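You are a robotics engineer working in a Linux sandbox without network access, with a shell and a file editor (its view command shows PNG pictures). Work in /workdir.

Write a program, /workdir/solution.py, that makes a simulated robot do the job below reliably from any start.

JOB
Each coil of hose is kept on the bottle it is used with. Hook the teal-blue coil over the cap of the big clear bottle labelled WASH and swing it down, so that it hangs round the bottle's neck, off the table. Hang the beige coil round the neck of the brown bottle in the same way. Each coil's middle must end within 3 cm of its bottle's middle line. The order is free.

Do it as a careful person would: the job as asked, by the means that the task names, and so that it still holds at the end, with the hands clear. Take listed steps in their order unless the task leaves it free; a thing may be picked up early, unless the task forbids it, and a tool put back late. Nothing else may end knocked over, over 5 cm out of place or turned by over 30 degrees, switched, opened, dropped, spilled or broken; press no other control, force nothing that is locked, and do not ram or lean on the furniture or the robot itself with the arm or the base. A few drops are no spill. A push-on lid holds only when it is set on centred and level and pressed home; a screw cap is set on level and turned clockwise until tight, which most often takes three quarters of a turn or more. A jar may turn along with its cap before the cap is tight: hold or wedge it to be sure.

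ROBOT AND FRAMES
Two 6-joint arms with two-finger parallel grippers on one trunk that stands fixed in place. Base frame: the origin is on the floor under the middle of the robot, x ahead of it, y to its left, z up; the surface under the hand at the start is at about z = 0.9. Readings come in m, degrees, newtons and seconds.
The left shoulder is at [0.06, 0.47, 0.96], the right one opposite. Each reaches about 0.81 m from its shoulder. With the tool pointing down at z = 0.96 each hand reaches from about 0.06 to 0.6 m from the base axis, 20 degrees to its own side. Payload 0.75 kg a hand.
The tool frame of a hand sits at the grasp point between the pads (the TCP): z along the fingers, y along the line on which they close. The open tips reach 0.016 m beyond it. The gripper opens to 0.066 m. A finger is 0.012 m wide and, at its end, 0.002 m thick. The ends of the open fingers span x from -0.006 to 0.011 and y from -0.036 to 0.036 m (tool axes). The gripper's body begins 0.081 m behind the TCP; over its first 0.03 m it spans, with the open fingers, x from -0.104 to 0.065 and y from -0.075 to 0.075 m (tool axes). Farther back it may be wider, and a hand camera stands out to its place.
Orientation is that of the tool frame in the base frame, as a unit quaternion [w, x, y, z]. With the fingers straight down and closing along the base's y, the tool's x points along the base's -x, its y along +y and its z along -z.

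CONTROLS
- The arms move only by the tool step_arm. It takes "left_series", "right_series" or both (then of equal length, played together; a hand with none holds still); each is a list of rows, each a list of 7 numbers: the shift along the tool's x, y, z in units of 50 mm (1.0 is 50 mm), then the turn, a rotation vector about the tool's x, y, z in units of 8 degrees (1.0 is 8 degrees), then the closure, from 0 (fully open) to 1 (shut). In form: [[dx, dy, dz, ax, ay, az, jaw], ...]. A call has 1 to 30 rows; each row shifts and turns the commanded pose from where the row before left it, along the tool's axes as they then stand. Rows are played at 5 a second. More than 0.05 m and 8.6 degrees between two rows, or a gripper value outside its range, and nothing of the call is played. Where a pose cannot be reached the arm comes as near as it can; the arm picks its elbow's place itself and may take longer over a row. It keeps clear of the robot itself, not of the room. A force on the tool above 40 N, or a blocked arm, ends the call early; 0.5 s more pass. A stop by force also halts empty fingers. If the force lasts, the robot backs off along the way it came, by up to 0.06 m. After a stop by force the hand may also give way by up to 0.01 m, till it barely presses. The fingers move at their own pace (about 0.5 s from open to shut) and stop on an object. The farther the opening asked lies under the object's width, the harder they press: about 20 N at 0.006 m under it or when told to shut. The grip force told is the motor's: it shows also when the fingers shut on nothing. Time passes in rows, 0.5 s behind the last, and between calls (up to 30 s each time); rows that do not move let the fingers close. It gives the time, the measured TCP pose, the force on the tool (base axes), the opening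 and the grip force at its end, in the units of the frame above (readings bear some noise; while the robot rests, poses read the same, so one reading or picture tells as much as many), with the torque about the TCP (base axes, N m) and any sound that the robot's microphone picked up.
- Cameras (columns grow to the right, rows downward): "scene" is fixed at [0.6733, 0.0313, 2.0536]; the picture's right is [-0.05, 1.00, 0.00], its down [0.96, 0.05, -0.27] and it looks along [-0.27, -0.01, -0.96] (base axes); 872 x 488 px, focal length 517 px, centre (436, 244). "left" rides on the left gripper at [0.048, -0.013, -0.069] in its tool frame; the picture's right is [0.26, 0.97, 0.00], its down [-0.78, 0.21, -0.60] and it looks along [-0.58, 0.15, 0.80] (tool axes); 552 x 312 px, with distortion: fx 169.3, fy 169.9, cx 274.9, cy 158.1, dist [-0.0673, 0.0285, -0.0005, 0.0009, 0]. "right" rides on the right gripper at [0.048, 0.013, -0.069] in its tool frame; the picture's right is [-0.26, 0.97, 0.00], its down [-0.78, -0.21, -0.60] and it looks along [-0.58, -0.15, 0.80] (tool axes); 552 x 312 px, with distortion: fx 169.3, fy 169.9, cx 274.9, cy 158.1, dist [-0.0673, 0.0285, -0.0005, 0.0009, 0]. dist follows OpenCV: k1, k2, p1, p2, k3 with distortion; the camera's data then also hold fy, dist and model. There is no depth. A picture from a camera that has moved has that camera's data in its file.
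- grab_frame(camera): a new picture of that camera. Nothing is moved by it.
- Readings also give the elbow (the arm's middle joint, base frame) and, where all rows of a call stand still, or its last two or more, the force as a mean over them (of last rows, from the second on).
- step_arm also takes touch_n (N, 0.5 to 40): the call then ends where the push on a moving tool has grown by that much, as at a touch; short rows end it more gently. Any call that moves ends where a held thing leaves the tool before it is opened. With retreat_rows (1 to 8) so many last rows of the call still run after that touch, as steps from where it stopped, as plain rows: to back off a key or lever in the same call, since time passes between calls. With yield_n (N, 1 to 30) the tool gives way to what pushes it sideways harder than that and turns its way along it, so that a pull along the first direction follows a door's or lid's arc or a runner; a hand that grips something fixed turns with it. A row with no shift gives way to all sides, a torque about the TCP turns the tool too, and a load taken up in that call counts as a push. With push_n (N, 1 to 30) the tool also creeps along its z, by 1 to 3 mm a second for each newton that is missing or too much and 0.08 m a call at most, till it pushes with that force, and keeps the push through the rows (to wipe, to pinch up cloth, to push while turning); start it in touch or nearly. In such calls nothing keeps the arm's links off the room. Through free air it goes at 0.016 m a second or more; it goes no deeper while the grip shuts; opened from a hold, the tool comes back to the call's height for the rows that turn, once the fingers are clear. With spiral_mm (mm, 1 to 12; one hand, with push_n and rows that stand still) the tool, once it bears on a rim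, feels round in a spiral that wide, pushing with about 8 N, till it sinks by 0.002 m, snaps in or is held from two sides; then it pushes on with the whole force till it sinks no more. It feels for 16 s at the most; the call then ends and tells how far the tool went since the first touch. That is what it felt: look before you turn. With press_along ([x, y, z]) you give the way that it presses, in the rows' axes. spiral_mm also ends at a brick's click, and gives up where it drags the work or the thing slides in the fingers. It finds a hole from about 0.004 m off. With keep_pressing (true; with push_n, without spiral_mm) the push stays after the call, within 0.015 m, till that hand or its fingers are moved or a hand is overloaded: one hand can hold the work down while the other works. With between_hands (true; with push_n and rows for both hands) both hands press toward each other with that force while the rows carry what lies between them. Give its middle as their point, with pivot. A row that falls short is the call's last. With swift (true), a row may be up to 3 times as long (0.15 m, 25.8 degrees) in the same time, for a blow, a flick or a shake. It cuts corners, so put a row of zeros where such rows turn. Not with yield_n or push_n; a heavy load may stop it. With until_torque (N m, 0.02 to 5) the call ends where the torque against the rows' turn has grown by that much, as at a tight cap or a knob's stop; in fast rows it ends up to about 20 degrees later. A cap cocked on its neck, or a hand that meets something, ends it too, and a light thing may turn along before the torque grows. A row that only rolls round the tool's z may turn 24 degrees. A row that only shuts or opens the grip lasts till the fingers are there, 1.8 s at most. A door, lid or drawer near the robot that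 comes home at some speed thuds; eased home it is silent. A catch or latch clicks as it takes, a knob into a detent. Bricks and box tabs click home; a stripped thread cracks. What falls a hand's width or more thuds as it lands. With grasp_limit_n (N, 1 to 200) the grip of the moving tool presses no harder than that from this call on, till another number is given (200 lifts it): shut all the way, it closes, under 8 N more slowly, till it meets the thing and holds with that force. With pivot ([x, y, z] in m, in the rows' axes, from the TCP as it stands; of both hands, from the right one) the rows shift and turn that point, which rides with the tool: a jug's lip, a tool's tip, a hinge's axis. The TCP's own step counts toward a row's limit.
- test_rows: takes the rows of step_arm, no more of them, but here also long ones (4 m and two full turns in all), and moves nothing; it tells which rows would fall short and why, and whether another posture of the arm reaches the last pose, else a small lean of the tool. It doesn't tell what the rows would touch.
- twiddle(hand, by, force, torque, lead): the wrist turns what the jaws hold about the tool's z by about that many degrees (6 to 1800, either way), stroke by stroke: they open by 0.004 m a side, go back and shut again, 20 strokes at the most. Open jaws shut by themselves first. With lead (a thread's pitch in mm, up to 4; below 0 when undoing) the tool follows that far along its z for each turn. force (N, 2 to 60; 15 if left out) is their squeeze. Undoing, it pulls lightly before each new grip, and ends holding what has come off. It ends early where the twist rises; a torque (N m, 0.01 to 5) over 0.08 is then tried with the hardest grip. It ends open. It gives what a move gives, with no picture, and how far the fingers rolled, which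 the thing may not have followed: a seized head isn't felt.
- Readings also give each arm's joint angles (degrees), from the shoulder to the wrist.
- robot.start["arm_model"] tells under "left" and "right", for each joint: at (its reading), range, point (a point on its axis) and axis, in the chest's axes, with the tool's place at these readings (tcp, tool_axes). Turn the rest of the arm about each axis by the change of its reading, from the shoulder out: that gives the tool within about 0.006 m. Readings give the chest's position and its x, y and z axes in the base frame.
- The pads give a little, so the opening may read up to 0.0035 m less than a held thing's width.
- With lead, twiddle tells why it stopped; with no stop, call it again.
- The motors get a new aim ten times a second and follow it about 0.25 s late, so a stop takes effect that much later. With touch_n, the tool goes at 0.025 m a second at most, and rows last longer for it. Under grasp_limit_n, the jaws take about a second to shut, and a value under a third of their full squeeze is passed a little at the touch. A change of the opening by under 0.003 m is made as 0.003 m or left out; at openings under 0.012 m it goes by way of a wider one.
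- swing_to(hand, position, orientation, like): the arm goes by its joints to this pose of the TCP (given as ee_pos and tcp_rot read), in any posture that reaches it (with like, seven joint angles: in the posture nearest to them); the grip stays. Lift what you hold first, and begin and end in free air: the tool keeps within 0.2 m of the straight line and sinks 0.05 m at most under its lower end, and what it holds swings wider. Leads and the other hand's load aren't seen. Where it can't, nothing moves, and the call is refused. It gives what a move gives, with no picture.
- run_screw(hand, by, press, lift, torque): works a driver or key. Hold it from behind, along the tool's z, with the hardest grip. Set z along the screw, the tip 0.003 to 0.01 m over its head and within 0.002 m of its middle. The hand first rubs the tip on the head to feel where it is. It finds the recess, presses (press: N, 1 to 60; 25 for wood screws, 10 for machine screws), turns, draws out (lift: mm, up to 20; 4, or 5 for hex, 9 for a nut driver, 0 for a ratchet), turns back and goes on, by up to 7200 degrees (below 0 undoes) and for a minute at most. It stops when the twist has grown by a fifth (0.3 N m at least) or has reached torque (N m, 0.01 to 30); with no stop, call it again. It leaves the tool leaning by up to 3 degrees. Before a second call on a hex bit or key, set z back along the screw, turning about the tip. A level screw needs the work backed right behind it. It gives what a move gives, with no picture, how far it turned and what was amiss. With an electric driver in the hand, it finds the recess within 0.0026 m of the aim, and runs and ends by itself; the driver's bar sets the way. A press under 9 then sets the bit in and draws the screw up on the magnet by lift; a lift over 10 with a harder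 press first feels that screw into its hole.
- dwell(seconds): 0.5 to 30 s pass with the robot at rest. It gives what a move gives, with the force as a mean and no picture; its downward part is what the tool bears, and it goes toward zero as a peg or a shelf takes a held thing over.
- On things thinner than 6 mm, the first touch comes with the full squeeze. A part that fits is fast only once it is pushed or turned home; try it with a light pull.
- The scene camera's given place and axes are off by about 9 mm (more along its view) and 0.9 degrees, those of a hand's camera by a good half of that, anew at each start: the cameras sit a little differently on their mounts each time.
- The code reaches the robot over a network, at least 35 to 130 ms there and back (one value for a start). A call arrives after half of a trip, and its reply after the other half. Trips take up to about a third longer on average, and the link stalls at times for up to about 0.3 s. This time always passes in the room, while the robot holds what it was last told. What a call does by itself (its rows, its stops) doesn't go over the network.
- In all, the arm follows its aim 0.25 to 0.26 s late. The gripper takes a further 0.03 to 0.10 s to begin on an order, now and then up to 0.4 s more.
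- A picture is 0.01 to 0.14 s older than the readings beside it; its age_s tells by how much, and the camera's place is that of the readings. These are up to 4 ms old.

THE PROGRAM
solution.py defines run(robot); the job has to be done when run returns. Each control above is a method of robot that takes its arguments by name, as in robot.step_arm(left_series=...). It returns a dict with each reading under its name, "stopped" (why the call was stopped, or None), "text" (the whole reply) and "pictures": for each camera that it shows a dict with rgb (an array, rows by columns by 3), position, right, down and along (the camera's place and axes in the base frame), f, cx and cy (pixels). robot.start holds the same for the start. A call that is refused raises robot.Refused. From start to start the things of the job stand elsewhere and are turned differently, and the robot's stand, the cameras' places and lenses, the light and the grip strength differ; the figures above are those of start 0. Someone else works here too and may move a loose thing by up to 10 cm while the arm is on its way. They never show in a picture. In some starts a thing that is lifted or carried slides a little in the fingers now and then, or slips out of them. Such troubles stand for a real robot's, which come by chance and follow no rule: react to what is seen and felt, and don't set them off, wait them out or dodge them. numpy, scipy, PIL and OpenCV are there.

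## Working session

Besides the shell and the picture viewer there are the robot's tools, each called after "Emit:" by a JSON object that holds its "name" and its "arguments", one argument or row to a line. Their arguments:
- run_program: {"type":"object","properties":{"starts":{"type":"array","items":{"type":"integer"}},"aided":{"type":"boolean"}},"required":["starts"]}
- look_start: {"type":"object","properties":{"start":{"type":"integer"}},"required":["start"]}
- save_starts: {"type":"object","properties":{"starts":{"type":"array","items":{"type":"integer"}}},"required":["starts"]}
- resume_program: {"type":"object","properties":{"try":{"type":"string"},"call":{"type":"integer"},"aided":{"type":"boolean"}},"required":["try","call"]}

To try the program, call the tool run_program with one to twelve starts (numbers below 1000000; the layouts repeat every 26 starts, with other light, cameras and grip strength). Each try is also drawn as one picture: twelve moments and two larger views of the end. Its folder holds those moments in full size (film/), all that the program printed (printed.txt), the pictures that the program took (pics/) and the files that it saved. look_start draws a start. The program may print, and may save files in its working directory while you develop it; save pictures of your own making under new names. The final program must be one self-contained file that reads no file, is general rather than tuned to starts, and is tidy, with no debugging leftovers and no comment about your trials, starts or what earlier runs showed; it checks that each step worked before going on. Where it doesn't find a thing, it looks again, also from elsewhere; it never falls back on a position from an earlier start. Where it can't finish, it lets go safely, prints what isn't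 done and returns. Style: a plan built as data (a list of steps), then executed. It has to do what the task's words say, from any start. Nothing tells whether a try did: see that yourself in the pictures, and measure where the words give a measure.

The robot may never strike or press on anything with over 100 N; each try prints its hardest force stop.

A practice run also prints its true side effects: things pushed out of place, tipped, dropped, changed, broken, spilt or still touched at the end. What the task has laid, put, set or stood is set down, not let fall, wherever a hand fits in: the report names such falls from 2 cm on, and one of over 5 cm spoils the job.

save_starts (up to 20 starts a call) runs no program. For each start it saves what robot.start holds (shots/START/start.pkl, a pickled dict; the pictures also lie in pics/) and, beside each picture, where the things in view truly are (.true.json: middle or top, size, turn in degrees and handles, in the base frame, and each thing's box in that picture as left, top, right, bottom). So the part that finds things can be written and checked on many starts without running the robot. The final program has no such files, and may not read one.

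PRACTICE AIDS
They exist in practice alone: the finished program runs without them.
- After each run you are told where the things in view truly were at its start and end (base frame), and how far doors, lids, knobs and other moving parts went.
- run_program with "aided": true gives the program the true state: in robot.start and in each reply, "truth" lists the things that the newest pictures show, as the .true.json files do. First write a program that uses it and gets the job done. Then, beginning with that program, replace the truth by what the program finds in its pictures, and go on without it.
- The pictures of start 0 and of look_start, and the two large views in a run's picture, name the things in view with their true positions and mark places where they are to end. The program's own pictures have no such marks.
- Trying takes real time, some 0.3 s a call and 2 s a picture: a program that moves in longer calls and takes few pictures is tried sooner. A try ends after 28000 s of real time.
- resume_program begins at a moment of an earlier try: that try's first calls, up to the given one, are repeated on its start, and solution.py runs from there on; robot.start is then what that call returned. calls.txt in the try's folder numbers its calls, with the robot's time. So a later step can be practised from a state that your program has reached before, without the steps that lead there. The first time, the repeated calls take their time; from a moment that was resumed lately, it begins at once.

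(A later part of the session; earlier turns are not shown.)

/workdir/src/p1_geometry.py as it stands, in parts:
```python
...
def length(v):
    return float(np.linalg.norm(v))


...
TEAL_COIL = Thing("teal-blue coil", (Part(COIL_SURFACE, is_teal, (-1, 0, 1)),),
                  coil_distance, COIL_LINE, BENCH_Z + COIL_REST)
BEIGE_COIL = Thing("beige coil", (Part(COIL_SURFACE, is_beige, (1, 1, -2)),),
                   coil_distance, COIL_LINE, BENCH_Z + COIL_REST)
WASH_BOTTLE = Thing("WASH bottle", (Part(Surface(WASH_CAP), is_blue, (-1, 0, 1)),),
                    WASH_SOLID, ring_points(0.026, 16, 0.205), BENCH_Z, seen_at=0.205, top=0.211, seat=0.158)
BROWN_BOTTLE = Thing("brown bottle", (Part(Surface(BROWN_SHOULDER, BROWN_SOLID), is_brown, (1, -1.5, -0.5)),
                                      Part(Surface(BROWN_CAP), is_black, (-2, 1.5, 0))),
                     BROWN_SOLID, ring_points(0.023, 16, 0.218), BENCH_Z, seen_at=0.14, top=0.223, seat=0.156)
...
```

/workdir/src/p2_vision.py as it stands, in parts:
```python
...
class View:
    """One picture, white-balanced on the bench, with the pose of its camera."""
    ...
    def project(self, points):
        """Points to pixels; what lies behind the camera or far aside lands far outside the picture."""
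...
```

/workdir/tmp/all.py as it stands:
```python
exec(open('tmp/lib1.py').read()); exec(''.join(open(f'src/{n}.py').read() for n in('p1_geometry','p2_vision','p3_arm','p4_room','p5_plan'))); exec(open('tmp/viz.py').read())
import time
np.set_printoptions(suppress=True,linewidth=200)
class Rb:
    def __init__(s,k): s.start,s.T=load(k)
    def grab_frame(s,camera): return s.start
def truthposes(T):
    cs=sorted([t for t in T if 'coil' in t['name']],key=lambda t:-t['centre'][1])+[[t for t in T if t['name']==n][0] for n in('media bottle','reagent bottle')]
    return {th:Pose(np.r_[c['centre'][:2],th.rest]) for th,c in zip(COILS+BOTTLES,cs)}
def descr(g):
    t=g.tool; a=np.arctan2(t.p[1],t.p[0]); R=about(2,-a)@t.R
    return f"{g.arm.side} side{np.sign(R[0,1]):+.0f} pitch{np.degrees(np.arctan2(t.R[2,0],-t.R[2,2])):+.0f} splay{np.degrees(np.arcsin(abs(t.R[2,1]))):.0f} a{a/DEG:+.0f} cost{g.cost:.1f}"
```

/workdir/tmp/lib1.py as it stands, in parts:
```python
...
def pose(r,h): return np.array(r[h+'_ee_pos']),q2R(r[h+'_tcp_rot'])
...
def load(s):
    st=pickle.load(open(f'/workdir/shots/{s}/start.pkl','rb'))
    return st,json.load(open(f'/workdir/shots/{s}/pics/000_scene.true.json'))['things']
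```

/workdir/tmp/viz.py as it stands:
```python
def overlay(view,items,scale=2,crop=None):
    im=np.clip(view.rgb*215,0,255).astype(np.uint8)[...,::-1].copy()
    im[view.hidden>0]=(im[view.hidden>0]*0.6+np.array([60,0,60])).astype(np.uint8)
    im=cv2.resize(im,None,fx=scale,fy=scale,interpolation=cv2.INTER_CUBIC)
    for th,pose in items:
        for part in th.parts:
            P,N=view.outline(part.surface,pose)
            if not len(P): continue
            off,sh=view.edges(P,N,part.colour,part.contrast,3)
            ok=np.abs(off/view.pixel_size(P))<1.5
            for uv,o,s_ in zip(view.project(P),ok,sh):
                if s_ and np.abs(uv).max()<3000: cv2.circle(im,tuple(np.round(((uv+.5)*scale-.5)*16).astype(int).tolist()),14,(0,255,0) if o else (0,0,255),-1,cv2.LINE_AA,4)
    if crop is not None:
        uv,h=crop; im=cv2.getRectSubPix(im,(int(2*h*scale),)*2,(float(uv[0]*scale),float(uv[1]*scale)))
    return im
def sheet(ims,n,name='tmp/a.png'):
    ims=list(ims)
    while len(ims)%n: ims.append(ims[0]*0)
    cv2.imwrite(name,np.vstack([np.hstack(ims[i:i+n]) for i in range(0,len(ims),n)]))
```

View /workdir/runs/009_start0/film.png

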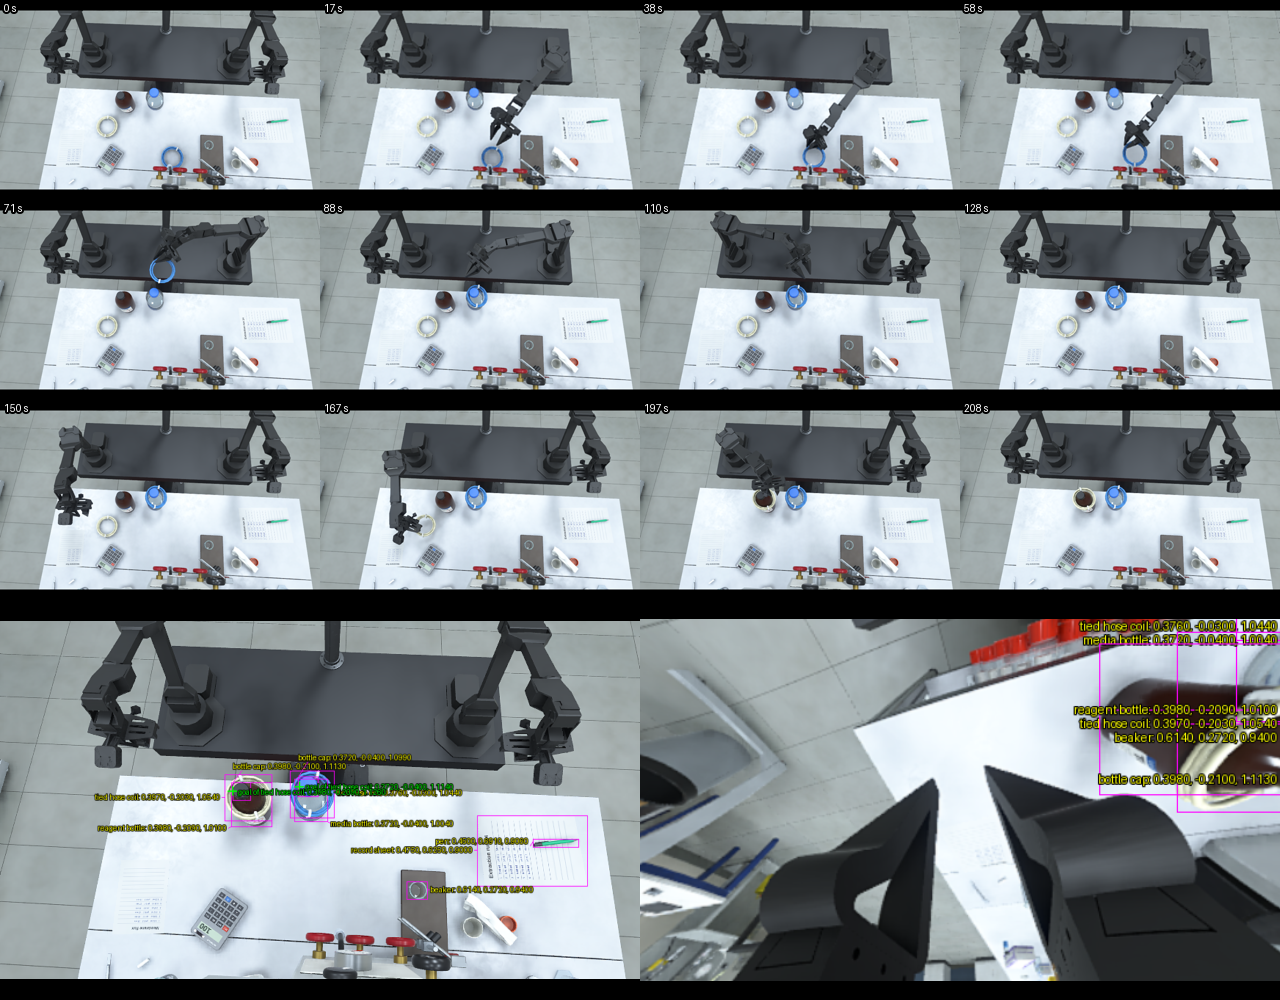

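```bash
cd /workdir; ls runs/009_start0/pics | head -40; ls runs/009_start0/film; grep "move miss" runs/009_start0/dev.txt | head -22 | cut -c1-150; python - <<'E'
import pickle,numpy as np,cv2
d=pickle.load(open('runs/009_start0/dev.pkl','rb'))
P={v['n']:v['pic'] for v in d['views']}
ims=[cv2.resize(P[n]['rgb'][...,::-1],None,fx=1.3,fy=1.3) for n in (5,7,9,12,14,16)]
cv2.imwrite('tmp/a.png',np.vstack([np.hstack(ims[i:i+2]) for i in (0,2,4)]))
E
```

```text
000_left.json
000_left.png
000_right.json
000_right.png
000_scene.json
000_scene.png
001_scene.json
001_scene.png
007_left.json
007_left.png
008_scene.json
008_scene.png
013_scene.json
013_scene.png
015_left.json
015_left.png
016_scene.json
016_scene.png
025_left.json
025_left.png
026_scene.json
026_scene.png
033_left.json
033_left.png
034_scene.json
034_scene.png
049_scene.json
049_scene.png
054_left.json
054_left.png
055_scene.json
055_scene.png
061_left.json
061_left.png
062_scene.json
062_scene.png
066_left.json
066_left.png
069_scene.json
069_scene.png
00_0s.png
01_17s.png
02_38s.png
03_58s.png
04_71s.png
05_88s.png
06_110s.png
07_128s.png
08_150s.png
09_167s.png
10_197s.png
11_208s.png
     move miss [-3.5, -0.1, 0.2] q [-80.  29.  51.  52.  57. -65.]
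     move miss [-1.0, -1.3, 0.5] q [-37.  44.  33.   9.  36.  22.]
     move miss [2.2, 2.9, -0.8] q [-32.  62.  30. -11.  41.  41.]
     move miss [-0.9, 0.1, 0.3] q [-33.  58.  37. -13.  36.  41.]
     move miss [-1.4, -1.5, -0.9] q [-33.  59.  39. -15.  32.  43.]
     move miss [-0.5, 0.3, 0.3] q [-34.  59.  42. -12.  29.  42.]
     move miss [-0.1, -0.5, 0.7] q [-34.  60.  43. -14.  27.  44.]
     move miss [1.7, 2.5, 1.5] q [-33.  58.  37. -11.  34.  42.]
     move miss [389.5, 81.9, -210.3] q [-35.  55.  37.  -5.  36.  32.]
     move miss [17.0, -12.4, -157.6] q [-35.  55.  34.  -6.  38.  31.]
     move miss [16.1, -13.3, -147.9] q [-35.  55.  33.  -6.  39.  29.]
     move miss [15.9, -12.7, -140.7] q [-35.  55.  33.  -8.  38.  28.]
     move miss [16.3, -13.2, -133.0] q [-35.  55.  31.  -8.  38.  27.]
     move miss [16.4, -10.9, -133.1] q [-35.  54.  32.  -9.  37.  26.]
     move miss [16.6, -12.3, -129.5] q [-35.  54.  32.  -8.  37.  25.]
     move miss [17.8, -13.0, -116.9] q [-35.  54.  30.  -9.  36.  24.]
     move miss [1.4, 1.0, -0.8] q [-35.  47.  28. -10.  35.  24.]
     move miss [0.4, -1.2, -1.2] q [-74.  12.  68.  19.  42. -12.]
     move miss [-1.6, -0.7, -3.8] q [-69.  22.  68.  44.  26. -39.]
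     move miss [-0.5, 0.5, -0.1] q [-73.  26.  73.  68.  33. -72.]
     move miss [-0.7, -4.2, -13.2] q [-74.  24.  68.  70.  35. -68.]
     move miss [0.4, -0.8, -6.0] q [-74.  24.  68.  70.  35. -68.]
```

View /workdir/tmp/a.png

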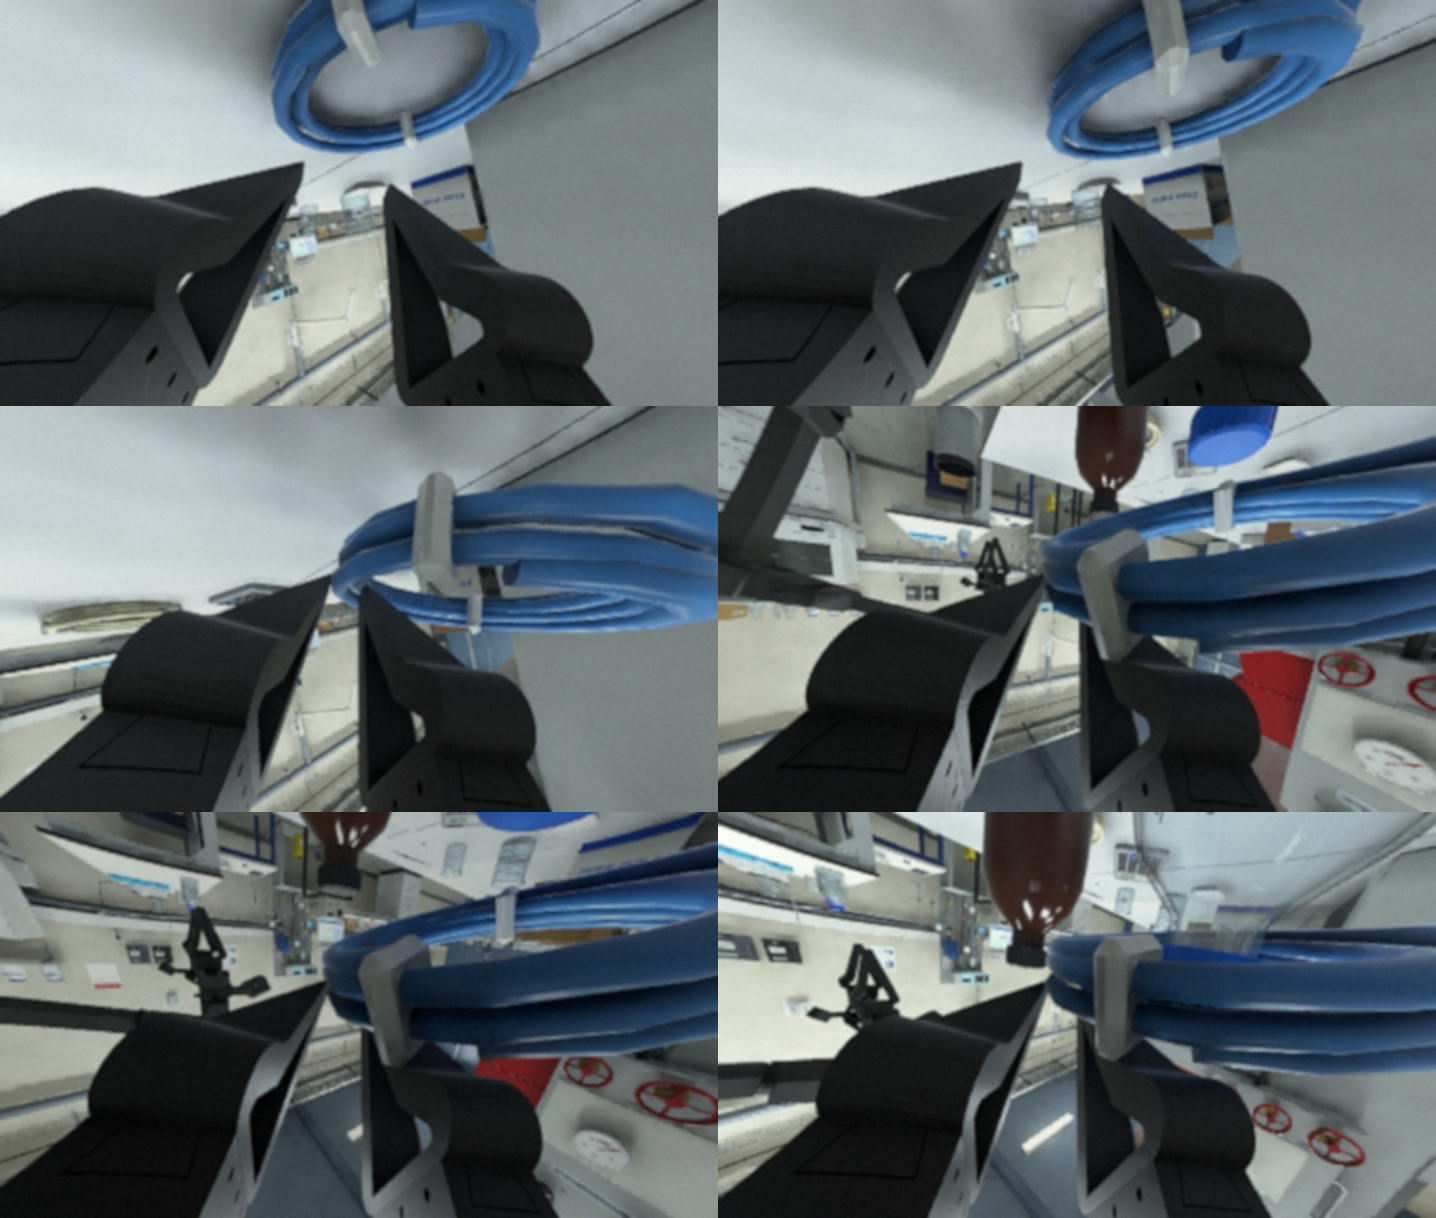

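```bash
cd /workdir; awk '/== find beige/{f=1} f' runs/009_start1/dev.txt | grep -v "call " | grep -v "scene teal" | sed -n 1,100p | cut -c1-200
```

```text
== find beige coil t=114.7 cpu=9
== gauge beige coil t=114.7 cpu=9
    grasp right side+1 pitch-40 splay0 a-147 cost0.6
== park  t=114.7 cpu=9
     move miss [0.5, 0.0, 0.6] q [ 47.  10.  73.  39.  52. -36.]
    pic21 right brown bottle: score 0.50 (sup 0.69 shown 0.53 n 108) at [0.414, -0.061, 1.111] lean 4.0 ERR [6.0, 1.6, -2.3] truetilt 0
      -> at [0.419, -0.062, 1.113] lean 0.0 ERR [11.3, 0.6, 0.0] truetilt 0 skew [ 2.1 -0.2 -3.4] lift -4.6
!! SETBACK the teal-blue coil is no longer where it was
== back_off beige coil t=124.1 cpu=10
== find beige coil t=124.1 cpu=10
    pic23 scene WASH bottle: score 0.87 (sup 0.87 shown 1.00 n 34) at [0.434, 0.094, 1.099] lean 0.1 ERR [12.2, -0.0, 0.1] truetilt 0
== gauge beige coil t=124.1 cpu=10
== approach beige coil t=124.1 cpu=10
    grasp right side+1 pitch-40 splay0 a-157 cost0.6
     move miss [0.3, -0.3, 1.1] q [ 24.  27.  49.  37.  73. -71.]
     move miss [2.8, -0.3, -0.3] q [ 21.  50.  46.  40.  87. -90.]
    pic25 right beige coil: score 0.73 (sup 0.78 shown 0.87 n 207) at [0.549, -0.141, 0.92] lean 6.7 ERR [5.9, 2.8, 6.7] truetilt 0
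      -> at [0.546, -0.147, 0.913] lean 0.0 ERR [3.0, -2.7, 0.0] truetilt 0 skew [-1.5  4.4 -0.2] lift -7.0
== take beige coil t=133.4 cpu=11
     move miss [-0.7, -0.2, 0.2] q [ 19.  44.  57.  45.  81. -98.]
     move miss [0.4, -0.6, -0.8] q [  19.   45.   59.   45.   79. -100.]
    pic27 right beige coil: score 0.58 (sup 0.61 shown 0.89 n 157) at [0.548, -0.146, 0.915] lean 0.8 ERR [5.1, -1.8, 1.7] truetilt 0
      -> at [0.548, -0.145, 0.913] lean 0.0 ERR [4.7, -1.5, 0.0] truetilt 0 skew [-1.8  3.7  0.1] lift -8.4
     move miss [-0.8, 0.6, -1.6] q [  20.   47.   60.   45.   76. -102.]
     move miss [-0.2, -0.4, 0.2] q [  20.   47.   62.   46.   75. -103.]
== lift beige coil t=149.0 cpu=12
     move miss [0.2, -0.0, -1.2] q [ 20.  44.  57.  45.  80. -98.]
    pic29 in hand: score 0.45 (sup 0.54 shown 0.68 n 102) at [0.553, -0.15, 0.96] lean 3.5 ERR [7.0, -0.7, -3.0] truetilt 1 change [4.0, -3.6, -1.9] [ 2.8  2.9 -2.8] pinch [58.5, -0.0, 5.5]
== carry beige coil t=152.7 cpu=12
    swing cost 2.4 tilt 20 up [ 0.17 -0.3 ] off 5
     move miss [-0.5, -1.5, 2.5] q [ 39.  18.  52.  30.  69. -30.]
    pic31 in hand: score 0.39 (sup 0.47 shown 0.67 n 96) at [0.443, -0.097, 1.201] lean 5.8 ERR [5.3, -2.6, -9.5] truetilt 10 change [0.0, 0.0, 0.0] [0. 0. 0.] pinch [58.5, -0.0, 5.5]
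!! SETBACK the beige coil does not show in the hand
== back_off beige coil t=159.4 cpu=12
== find beige coil t=159.4 cpu=12
== carry beige coil t=159.4 cpu=12
    swing cost 2.4 tilt 20 up [ 0.17 -0.3 ] off 5
     move miss [-1.1, 0.4, -1.3] q [ 40.  19.  52.  30.  69. -29.]
    pic33 in hand: score 0.41 (sup 0.51 shown 0.66 n 99) at [0.442, -0.092, 1.198] lean 10.7 ERR [4.6, 1.0, -8.2] truetilt 10 change [-2.6, 1.9, 1.0] [-5.  -2.3  2.2] pinch [56.7, 0.0, 2.3]
    pic33 right brown bottle: score 0.35 (sup 0.70 shown 0.25 n 45) NOT FOUND
!! SETBACK the brown bottle does not show in the hand's camera
== back_off beige coil t=160.9 cpu=13
== find beige coil t=160.9 cpu=13
    pic35 scene brown bottle: score 0.60 (sup 0.81 shown 0.55 n 34) at [0.415, -0.066, 1.113] lean 0.1 ERR [6.7, -3.0, -0.1] truetilt 0
== carry beige coil t=160.9 cpu=13
    swing cost 2.9 tilt 20 up [ 0.17 -0.3 ] off 8
     move miss [-0.8, 0.1, -0.7] q [ 38.  13.  65.  39.  56. -35.]
    pic36 in hand: score 0.45 (sup 0.56 shown 0.66 n 109) at [0.437, -0.093, 1.192] lean 19.4 ERR [5.7, 1.0, -6.7] truetilt 19 change [0.1, -0.4, 0.8] [0.3 0.3 0.5] pinch [57.0, -0.0, 3.2]
    pic36 right brown bottle: score 0.32 (sup 0.74 shown 0.19 n 42) NOT FOUND
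!! SETBACK the brown bottle does not show in the hand's camera
== back_off beige coil t=164.3 cpu=13
== find beige coil t=164.3 cpu=13
    pic38 scene brown bottle: score 0.66 (sup 0.78 shown 0.73 n 45) at [0.414, -0.066, 1.113] lean 0.2 ERR [6.2, -3.1, 0.0] truetilt 0
== carry beige coil t=164.3 cpu=13
    swing cost 2.9 tilt 20 up [ 0.17 -0.3 ] off 8
     move miss [-0.2, 0.0, -0.7] q [ 38.  13.  65.  40.  56. -36.]
    pic39 in hand: score 0.48 (sup 0.59 shown 0.66 n 113) at [0.437, -0.093, 1.194] lean 19.8 ERR [5.5, 1.1, -7.4] truetilt 19 change [-0.2, -0.0, -0.1] [-0.1  0.1  0.1] pinch [57.1, -0.0, 3.2]
    pic39 right brown bottle: score 0.37 (sup 0.84 shown 0.19 n 48) NOT FOUND
!! SETBACK the brown bottle does not show in the hand's camera
== back_off beige coil t=166.1 cpu=13
== lay_down beige coil t=166.1 cpu=13
     move miss [-1.5, 3.8, 78.0] q [  31.   33.   59.   44.   90. -107.]
!! SETBACK the right arm ended its move early: stopped in row 17 (right hand): the force on the tool passed its limit at 47 N (the readings are from after the stop); the commanded pose is now the meas
== back_off beige coil t=170.8 cpu=14
     move miss [0.7, -0.1, 2.3] q [  30.   27.   49.   49.   91. -102.]
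== lay_down beige coil t=174.4 cpu=14
     move miss [-10.4, 13.6, 96.5] q [  29.   30.   61.   46.   92. -111.]
!! SETBACK the right arm ended its move early: stopped in row 9 (right hand): the force on the tool passed its limit at 59 N (the readings are from after the stop); the commanded pose is now the measu
== back_off beige coil t=177.1 cpu=14
     move miss [0.5, -0.1, -0.4] q [  29.   25.   53.   51.   93. -107.]
== lay_down beige coil t=180.3 cpu=15
     move miss [0.1, -2.3, 0.7] q [  26.   35.   70.   40.   90. -113.]
     move miss [-2.4, 5.4, 7.0] q [  27.   37.   74.   41.   85. -117.]
     move miss [-4.0, 5.4, 15.9] q [  27.   37.   74.   41.   85. -119.]
!! SETBACK the right arm ended its move early: stopped in row 4 (right hand): the force on the tool passed its limit at 40 N (the readings are from after the stop); the commanded pose is now the measu
== back_off beige coil t=190.8 cpu=15
     move miss [1.5, 0.8, 0.4] q [  25.   23.   54.   49.   95. -104.]
== lay_down beige coil t=196.2 cpu=16
     move miss [0.7, -1.7, -1.2] q [  23.   33.   73.   39.   91. -116.]
     move miss [0.5, 1.9, 3.1] q [  24.   35.   77.   39.   86. -120.]
     move miss [-1.1, 4.5, 9.5] q [  24.   36.   78.   40.   84. -122.]
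!! SETBACK the right arm ended its move early: stopped in row 3 (right hand): the force on the tool passed its limit at 40 N (the readings are from after the stop); the commanded pose is now the measu
== back_off beige coil t=208.8 cpu=16
     move miss [3.1, 0.1, -6.1] q [  22.   21.   58.   48.   96. -106.]
== lay_down beige coil t=213.0 cpu=16
     move miss [-0.9, -0.2, -0.6] q [  21.   31.   76.   38.   92. -119.]
     move miss [0.6, -0.1, -0.3] q [  21.   34.   79.   38.   87. -123.]
     move miss [-0.6, 4.0, 4.9] q [  21.   34.   80.   39.   85. -124.]
     move miss [-0.6, 0.5, 1.5] q [  21.   31.   76.   38.   91. -119.]
== park beige coil t=229.9 cpu=17
     move miss [0.2, -0.0, -0.4] q [ -0.  -8.  79.   0. 109.  -0.]
== find beige coil t=239.0 cpu=18
    pic41 scene brown bottle: score 0.75 (sup 0.75 shown 1.00 n 54) at [0.375, -0.015, 1.113] lean 0.2 ERR [-46.7, -112.7, 13.8] truetilt 0
    pic41 scene beige coil: score 0.95 (sup 0.95 shown 1.00 n 137) at [0.422, -0.175, 0.912] lean 0.6 ERR [5.7, -1.0, -0.8] truetilt 0
== gauge beige coil t=239.0 cpu=18
    grasp right side+1 pitch-40 splay0 a-127 cost0.6
     move miss [2.2, 0.5, 0.2] q [ 42.  12.  71.  52.  61. -54.]
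    pic42 right brown bottle: score 0.40 (sup 0.53 shown 0.57 n 68) NOT FOUND
!! SETBACK the brown bottle does not show in the hand's camera
== back_off beige coil t=247.6 cpu=19
```

View /workdir/runs/009_start1/film.png

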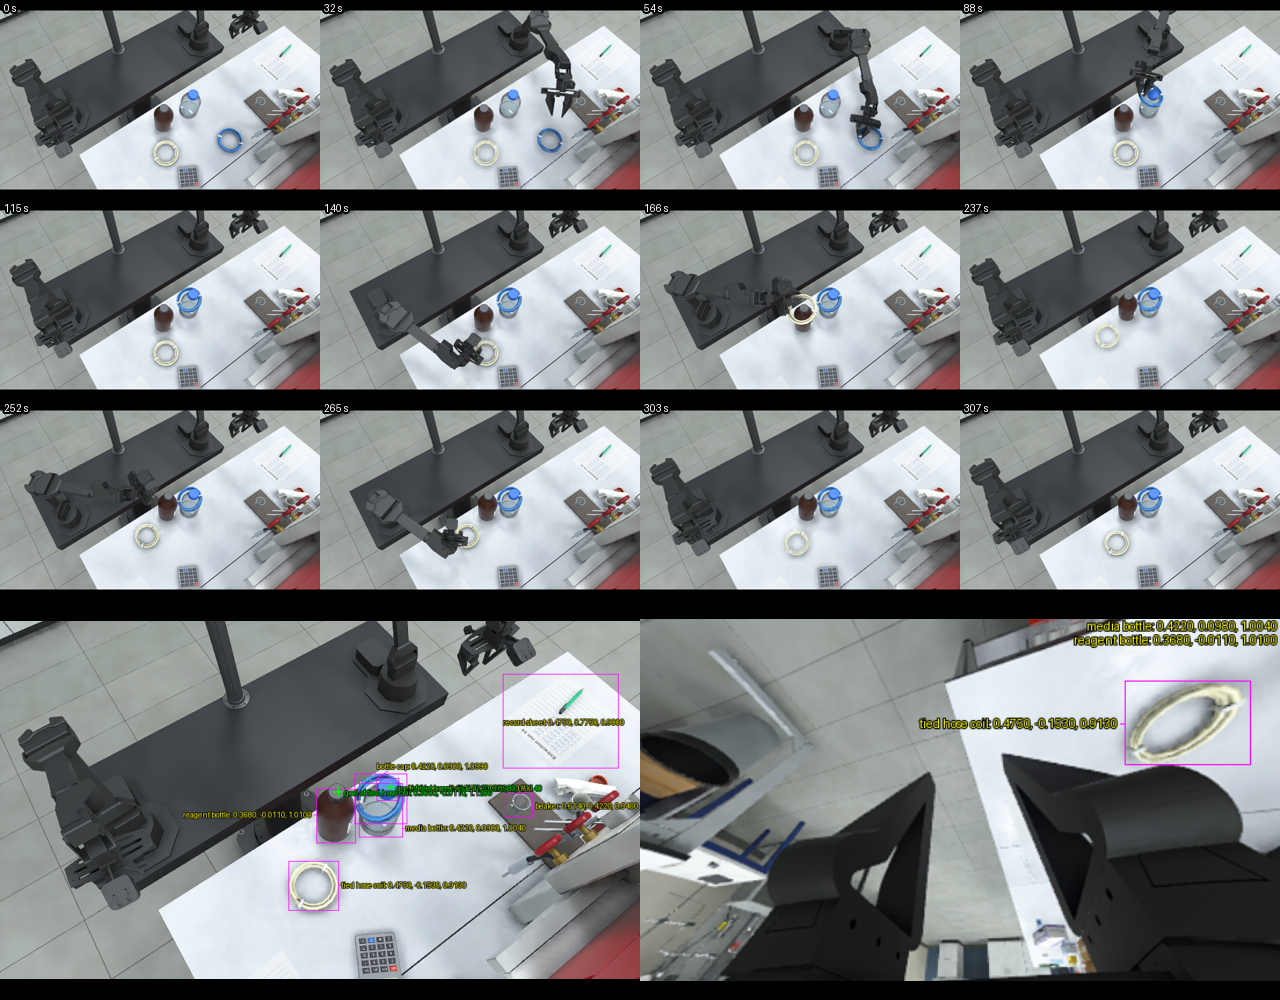

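```bash
cd /workdir; cat > tmp/t.py <<'E'
exec(open('tmp/all.py').read())
for k in range(26):
    r=Rb(k); P=truthposes(r.T); sh=[np.add(r.start["chest position"], r.start["arm_model"][s]["point"][1]) for s in("left","right")]
    d=lambda t:' '.join(f"{length((P[t].p-s)[:2]):.2f}" for s in sh)
    v=[t['centre'] for t in r.T if 'valve' in t['name']]
    print(k,'teal',P[TEAL_COIL].p[:2].round(2),d(TEAL_COIL),'| wash',P[WASH_BOTTLE].p[:2].round(2),d(WASH_BOTTLE),'| beige',P[BEIGE_COIL].p[:2].round(2),d(BEIGE_COIL),'| brown',P[BROWN_BOTTLE].p[:2].round(2),d(BROWN_BOTTLE),'cam',np.round(r.start['pictures']['scene']['position'],2))
print([ (t['name'],t.get('centre'),t.get('size')) for t in Rb(0).T])
E
python tmp/t.py; grep -h "grasp " runs/009*/dev.txt | uniq | head -60
```

```text
0 teal [0.69 0.08] 0.74 0.84 | wash [ 0.37 -0.04] 0.60 0.53 | beige [ 0.54 -0.32] 0.92 0.50 | brown [ 0.4  -0.21] 0.76 0.43 cam [0.67 0.03 2.05]
1 teal [0.68 0.17] 0.69 0.89 | wash [0.42 0.09] 0.52 0.67 | beige [ 0.54 -0.14] 0.78 0.58 | brown [ 0.41 -0.06] 0.64 0.53 cam [ 0.7  -0.28  2.01]
2 teal [0.61 0.19] 0.62 0.86 | wash [0.3  0.13] 0.41 0.64 | beige [ 0.47 -0.27] 0.84 0.46 | brown [ 0.32 -0.19] 0.71 0.38 cam [ 0.57 -0.06  2.04]
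3 teal [0.64 0.19] 0.65 0.88 | wash [0.45 0.18] 0.49 0.76 | beige [ 0.56 -0.24] 0.87 0.55 | brown [0.43 0.  ] 0.60 0.60 cam [ 0.64 -0.06  2.06]
4 teal [0.61 0.24] 0.60 0.90 | wash [0.35 0.08] 0.48 0.63 | beige [ 0.49 -0.19] 0.79 0.52 | brown [ 0.35 -0.17] 0.70 0.41 cam [0.38 0.09 2.06]
5 teal [0.51 0.2 ] 0.53 0.81 | wash [0.34 0.11] 0.46 0.65 | beige [ 0.44 -0.23] 0.80 0.45 | brown [ 0.42 -0.06] 0.65 0.54 cam [ 0.57 -0.02  2.03]
6 teal [0.61 0.12] 0.65 0.81 | wash [0.43 0.26] 0.43 0.82 | beige [ 0.48 -0.18] 0.77 0.51 | brown [ 0.44 -0.02] 0.62 0.59 cam [0.73 0.03 2.03]
7 teal [0.58 0.19] 0.59 0.84 | wash [0.33 0.12] 0.44 0.65 | beige [ 0.49 -0.07] 0.69 0.59 | brown [ 0.34 -0.19] 0.72 0.40 cam [0.03 0.14 1.98]
8 teal [0.52 0.1 ] 0.60 0.73 | wash [0.31 0.09] 0.45 0.62 | beige [ 0.44 -0.26] 0.83 0.44 | brown [ 0.35 -0.09] 0.63 0.48 cam [ 0.32 -0.1   2.05]
9 teal [0.51 0.14] 0.56 0.76 | wash [0.36 0.12] 0.47 0.66 | beige [ 0.42 -0.28] 0.83 0.41 | brown [ 0.31 -0.11] 0.63 0.44 cam [ 0.22 -0.11  2.04]
10 teal [0.6  0.16] 0.63 0.83 | wash [0.3  0.16] 0.39 0.68 | beige [ 0.42 -0.26] 0.81 0.42 | brown [ 0.38 -0.1 ] 0.65 0.49 cam [0.32 0.07 2.05]
11 teal [0.65 0.19] 0.65 0.89 | wash [0.5  0.29] 0.48 0.88 | beige [ 0.58 -0.16] 0.82 0.60 | brown [0.44 0.01] 0.60 0.61 cam [0.75 0.17 2.02]
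12 teal [0.52 0.28] 0.50 0.88 | wash [0.41 0.12] 0.49 0.69 | beige [ 0.52 -0.2 ] 0.81 0.54 | brown [ 0.44 -0.05] 0.65 0.57 cam [0.64 0.14 2.01]
13 teal [0.56 0.15] 0.59 0.79 | wash [0.32 0.2 ] 0.37 0.72 | beige [ 0.48 -0.24] 0.82 0.48 | brown [ 0.32 -0.08] 0.60 0.47 cam [0.7  0.03 1.99]
14 teal [0.57 0.13] 0.61 0.79 | wash [0.38 0.16] 0.44 0.70 | beige [ 0.47 -0.24] 0.82 0.47 | brown [ 0.48 -0.04] 0.66 0.60 cam [ 0.68 -0.01  2.01]
15 teal [0.63 0.14] 0.66 0.83 | wash [0.46 0.03] 0.59 0.64 | beige [ 0.46 -0.32] 0.88 0.43 | brown [ 0.46 -0.14] 0.73 0.52 cam [ 0.63 -0.16  2.05]
16 teal [0.61 0.18] 0.62 0.85 | wash [0.35 0.14] 0.44 0.67 | beige [ 0.36 -0.21] 0.74 0.39 | brown [ 0.32 -0.04] 0.57 0.50 cam [0.06 0.03 2.01]
17 teal [ 0.56 -0.04] 0.72 0.67 | wash [0.38 0.02] 0.55 0.58 | beige [ 0.55 -0.27] 0.89 0.53 | brown [ 0.39 -0.27] 0.81 0.39 cam [ 0.67 -0.06  2.02]
18 teal [0.51 0.07] 0.60 0.71 | wash [0.35 0.1 ] 0.47 0.64 | beige [ 0.38 -0.21] 0.75 0.41 | brown [ 0.37 -0.07] 0.62 0.51 cam [ 0.44 -0.19  2.03]
19 teal [0.53 0.2 ] 0.54 0.81 | wash [0.3  0.11] 0.43 0.63 | beige [ 0.4  -0.25] 0.79 0.40 | brown [ 0.3  -0.06] 0.58 0.48 cam [ 0.6  -0.03  2.01]
20 teal [0.57 0.11] 0.63 0.78 | wash [0.37 0.04] 0.53 0.59 | beige [ 0.52 -0.28] 0.88 0.49 | brown [ 0.35 -0.12] 0.65 0.45 cam [0.73 0.06 2.  ]
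21 teal [0.39 0.18] 0.44 0.73 | wash [0.38 0.02] 0.55 0.59 | beige [ 0.5  -0.25] 0.85 0.49 | brown [ 0.34 -0.17] 0.70 0.41 cam [0.64 0.16 1.99]
22 teal [0.56 0.17] 0.58 0.81 | wash [0.37 0.14] 0.45 0.68 | beige [ 0.5  -0.21] 0.81 0.51 | brown [ 0.46 -0.06] 0.67 0.57 cam [0.05 0.13 1.99]
23 teal [0.66 0.16] 0.68 0.87 | wash [0.42 0.1 ] 0.51 0.68 | beige [ 0.52 -0.3 ] 0.90 0.50 | brown [ 0.56 -0.13] 0.78 0.60 cam [ 0.36 -0.01  2.07]
24 teal [0.64 0.13] 0.67 0.84 | wash [0.42 0.14] 0.48 0.71 | beige [ 0.52 -0.2 ] 0.81 0.53 | brown [ 0.44 -0.04] 0.64 0.57 cam [ 0.65 -0.2   2.03]
25 teal [0.51 0.12] 0.57 0.74 | wash [0.34 0.06] 0.50 0.59 | beige [ 0.47 -0.3 ] 0.87 0.44 | brown [ 0.3 -0.2] 0.71 0.37 cam [0.09 0.11 2.04]
[('tied hose coil', [0.692, 0.076, 0.913], [0.124, 0.124, 0.026]), ('media bottle', [0.37, -0.04, 1.004], [0.101, 0.101, 0.208]), ('tied hose coil', [0.535, -0.319, 0.913], [0.124, 0.124, 0.026]), ('reagent bottle', [0.398, -0.209, 1.01], [0.096, 0.096, 0.22]), ('bottle cap', [0.398, -0.21, 1.113], [0.044, 0.043, 0.019]), ('record sheet', [0.475, 0.625, 0.9], None), ('pen', [0.45, 0.691, 0.906], [0.013, 0.118, 0.011]), ('beaker', [0.614, 0.272, 0.94], [0.046, 0.044, 0.06]), ('bottle cap', [0.37, -0.04, 1.099], [0.049, 0.052, 0.024]), ('paper towel', [0.681, 0.478, 0.922], None)]
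    grasp left side-1 pitch-48 splay10 a-157 cost2.4
    grasp left side-1 pitch-48 splay20 a-161 cost7.5
    grasp right side+1 pitch-40 splay20 a+148 cost14.1
    grasp right side+1 pitch-40 splay20 a+148 cost15.0
    grasp right side-1 pitch+15 splay0 a-135 cost0.4
    grasp right side-1 pitch+15 splay0 a-105 cost0.4
    grasp left side+1 pitch+32 splay0 a-147 cost1.0
    grasp left side+1 pitch+39 splay0 a-147 cost1.1
    grasp right side+1 pitch-40 splay0 a-147 cost0.6
    grasp right side+1 pitch-40 splay0 a-157 cost0.6
    grasp right side+1 pitch-40 splay0 a-127 cost0.6
    grasp left side+1 pitch+32 splay0 a-107 cost0.7
    grasp left side+1 pitch+39 splay0 a-107 cost1.6
    grasp right side+1 pitch-48 splay10 a-143 cost2.4
    grasp right side+1 pitch-40 splay0 a-147 cost0.6
    grasp right side+1 pitch+39 splay0 a-97 cost1.1
    grasp right side-1 pitch+15 splay0 a-145 cost1.1
    grasp left side-1 pitch-15 splay0 a-149 cost0.2
    grasp left side-1 pitch-15 splay0 a-159 cost0.4
    grasp right side-1 pitch+15 splay0 a-95 cost0.4
    grasp right side-1 pitch+15 splay0 a-85 cost0.4
    grasp left side+1 pitch+24 splay0 a-146 cost0.6
    grasp left side+1 pitch+15 splay0 a-145 cost0.6
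    grasp right side+1 pitch+0 splay0 a-33 cost0.4
    grasp right side+1 pitch+0 splay0 a-43 cost0.5
```

```bash
cd /workdir; cat > tmp/t.py <<'E'
exec(open('tmp/all.py').read())
ims=[]
for k in (0,7,1,25):
    r=Rb(k); b=np.array([t for t in r.T if t['name']=='beaker'][0]['centre']); v=View(r.start['pictures']['scene'])
    c=v.project(b+[0.12,-0.2,0.15]); print(k,b,c)
    im=r.start['pictures']['scene']['rgb'][...,::-1]
    x0,y0=int(c[0]-110),int(min(c[1]-70,488-140)); print(x0,y0)
    ims.append(cv2.resize(im[y0:y0+140,x0:x0+220],None,fx=3,fy=3,interpolation=cv2.INTER_CUBIC))
sheet(ims,2)
E
python tmp/t.py
```

```text
0 [0.614 0.272 0.94 ] [457.26343349 427.86479796]
347 348
7 [0.564 0.372 0.94 ] [301.33840405  61.40148406]
191 -8Traceback (most recent call last):
  File "/workdir/tmp/t.py", line 8, in <module>
    ims.append(cv2.resize(im[y0:y0+140,x0:x0+220],None,fx=3,fy=3,interpolation=cv2.INTER_CUBIC))
               ~~~~~~~~~~^^^^^^^^^^^^^^^^^^^^^^^^^^^^^^^^^^^^^^^^^^^^^^^^^^^^^^^^^^^^^^^^^^^^^^
cv2.error: OpenCV(4.12.0) /io/opencv/modules/imgproc/src/resize.cpp:4208: error: (-215:Assertion failed) !ssize.empty() in function 'resize'
```

View /workdir/tmp/a.png

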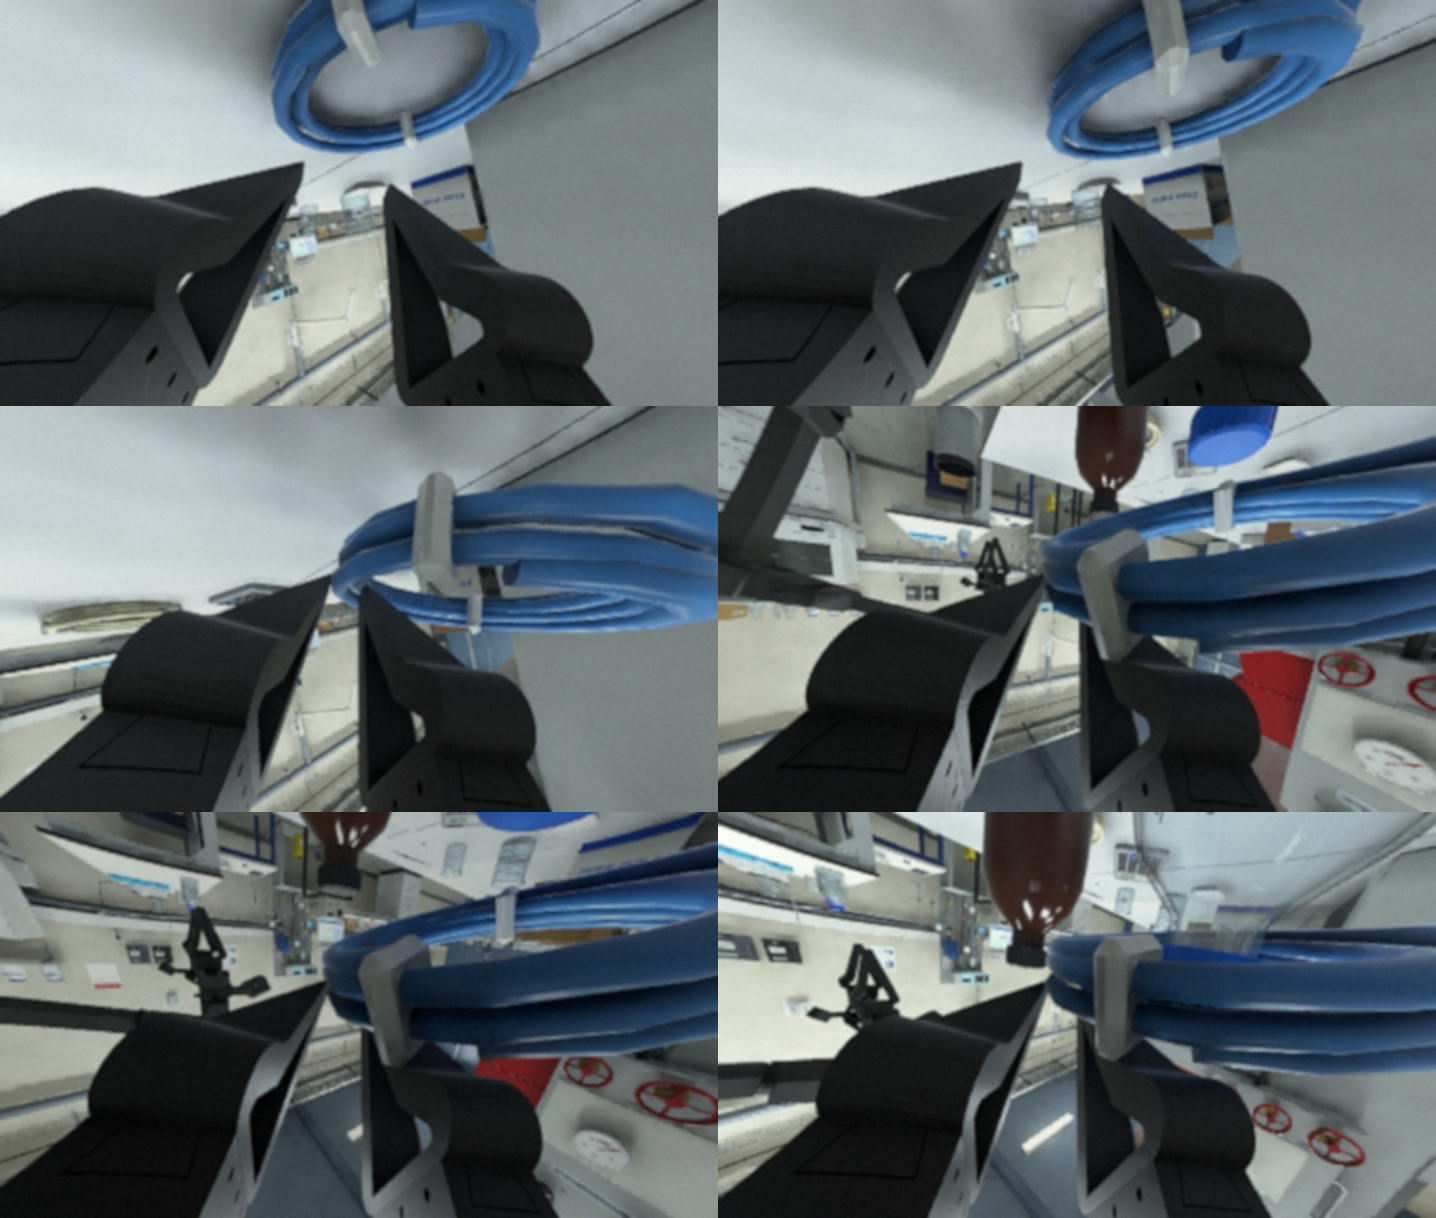

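```bash
cd /workdir; cat > tmp/t.py <<'E'
exec(open('tmp/all.py').read())
# rectified views of the vertical plane x = beaker.x + 0.14 (y across, z up)
ims=[]
for k in (7,25,16,22):
    r=Rb(k); b=np.array([t for t in r.T if t['name']=='beaker'][0]['centre']); v=View(r.start['pictures']['scene'])
    c=v.project(b+[0.15,-0.15,0.25]); 
    im=r.start['pictures']['scene']['rgb'][...,::-1]
    x0,y0=int(np.clip(c[0]-110,0,872-220)),int(np.clip(c[1]-50,0,488-140)); print(k,b,x0,y0,v.pose.p.round(2))
    ims.append(cv2.resize(im[y0:y0+140,x0:x0+220],None,fx=3,fy=3,interpolation=cv2.INTER_CUBIC))
sheet(ims,2)
E
python tmp/t.py
```

```text
7 [0.564 0.372 0.94 ] 139 0 [0.03 0.14 1.98]
25 [0.564 0.322 0.94 ] 235 0 [0.09 0.11 2.04]
16 [0.564 0.372 0.94 ] 153 0 [0.06 0.03 2.01]
22 [0.614 0.422 0.94 ] 53 0 [0.05 0.13 1.99]
```

View /workdir/tmp/a.png

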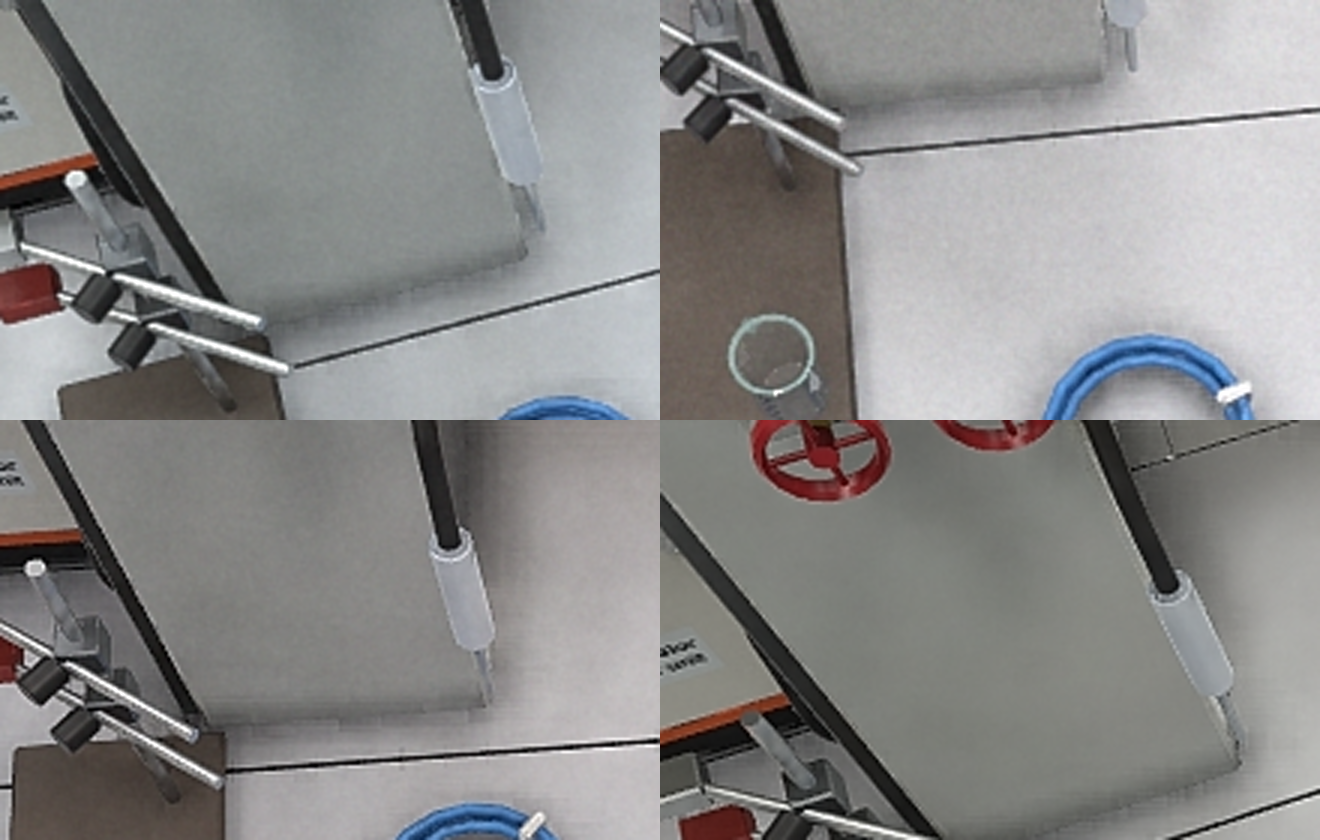

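```bash
cd /workdir; cat > tmp/t.py <<'E'
exec(open('tmp/all.py').read())
ims=[]
for k in (1,24):
    r=Rb(k); b=np.array([t for t in r.T if t['name']=='beaker'][0]['centre']); v=View(r.start['pictures']['scene'])
    c=v.project(b+[0.15,-0.15,0.25]); 
    im=r.start['pictures']['scene']['rgb'][...,::-1]
    x0,y0=int(np.clip(c[0]-110,0,872-220)),int(np.clip(c[1]-80,0,488-160)); print(k,b,x0,y0,v.pose.p.round(2))
    ims.append(cv2.resize(im[y0:y0+160,x0:x0+220],None,fx=3,fy=3,interpolation=cv2.INTER_CUBIC))
sheet(ims,2)
E
python tmp/t.py
```

```text
1 [0.614 0.422 0.94 ] 652 238 [ 0.7  -0.28  2.01]
24 [0.614 0.372 0.94 ] 628 315 [ 0.65 -0.2   2.03]
```

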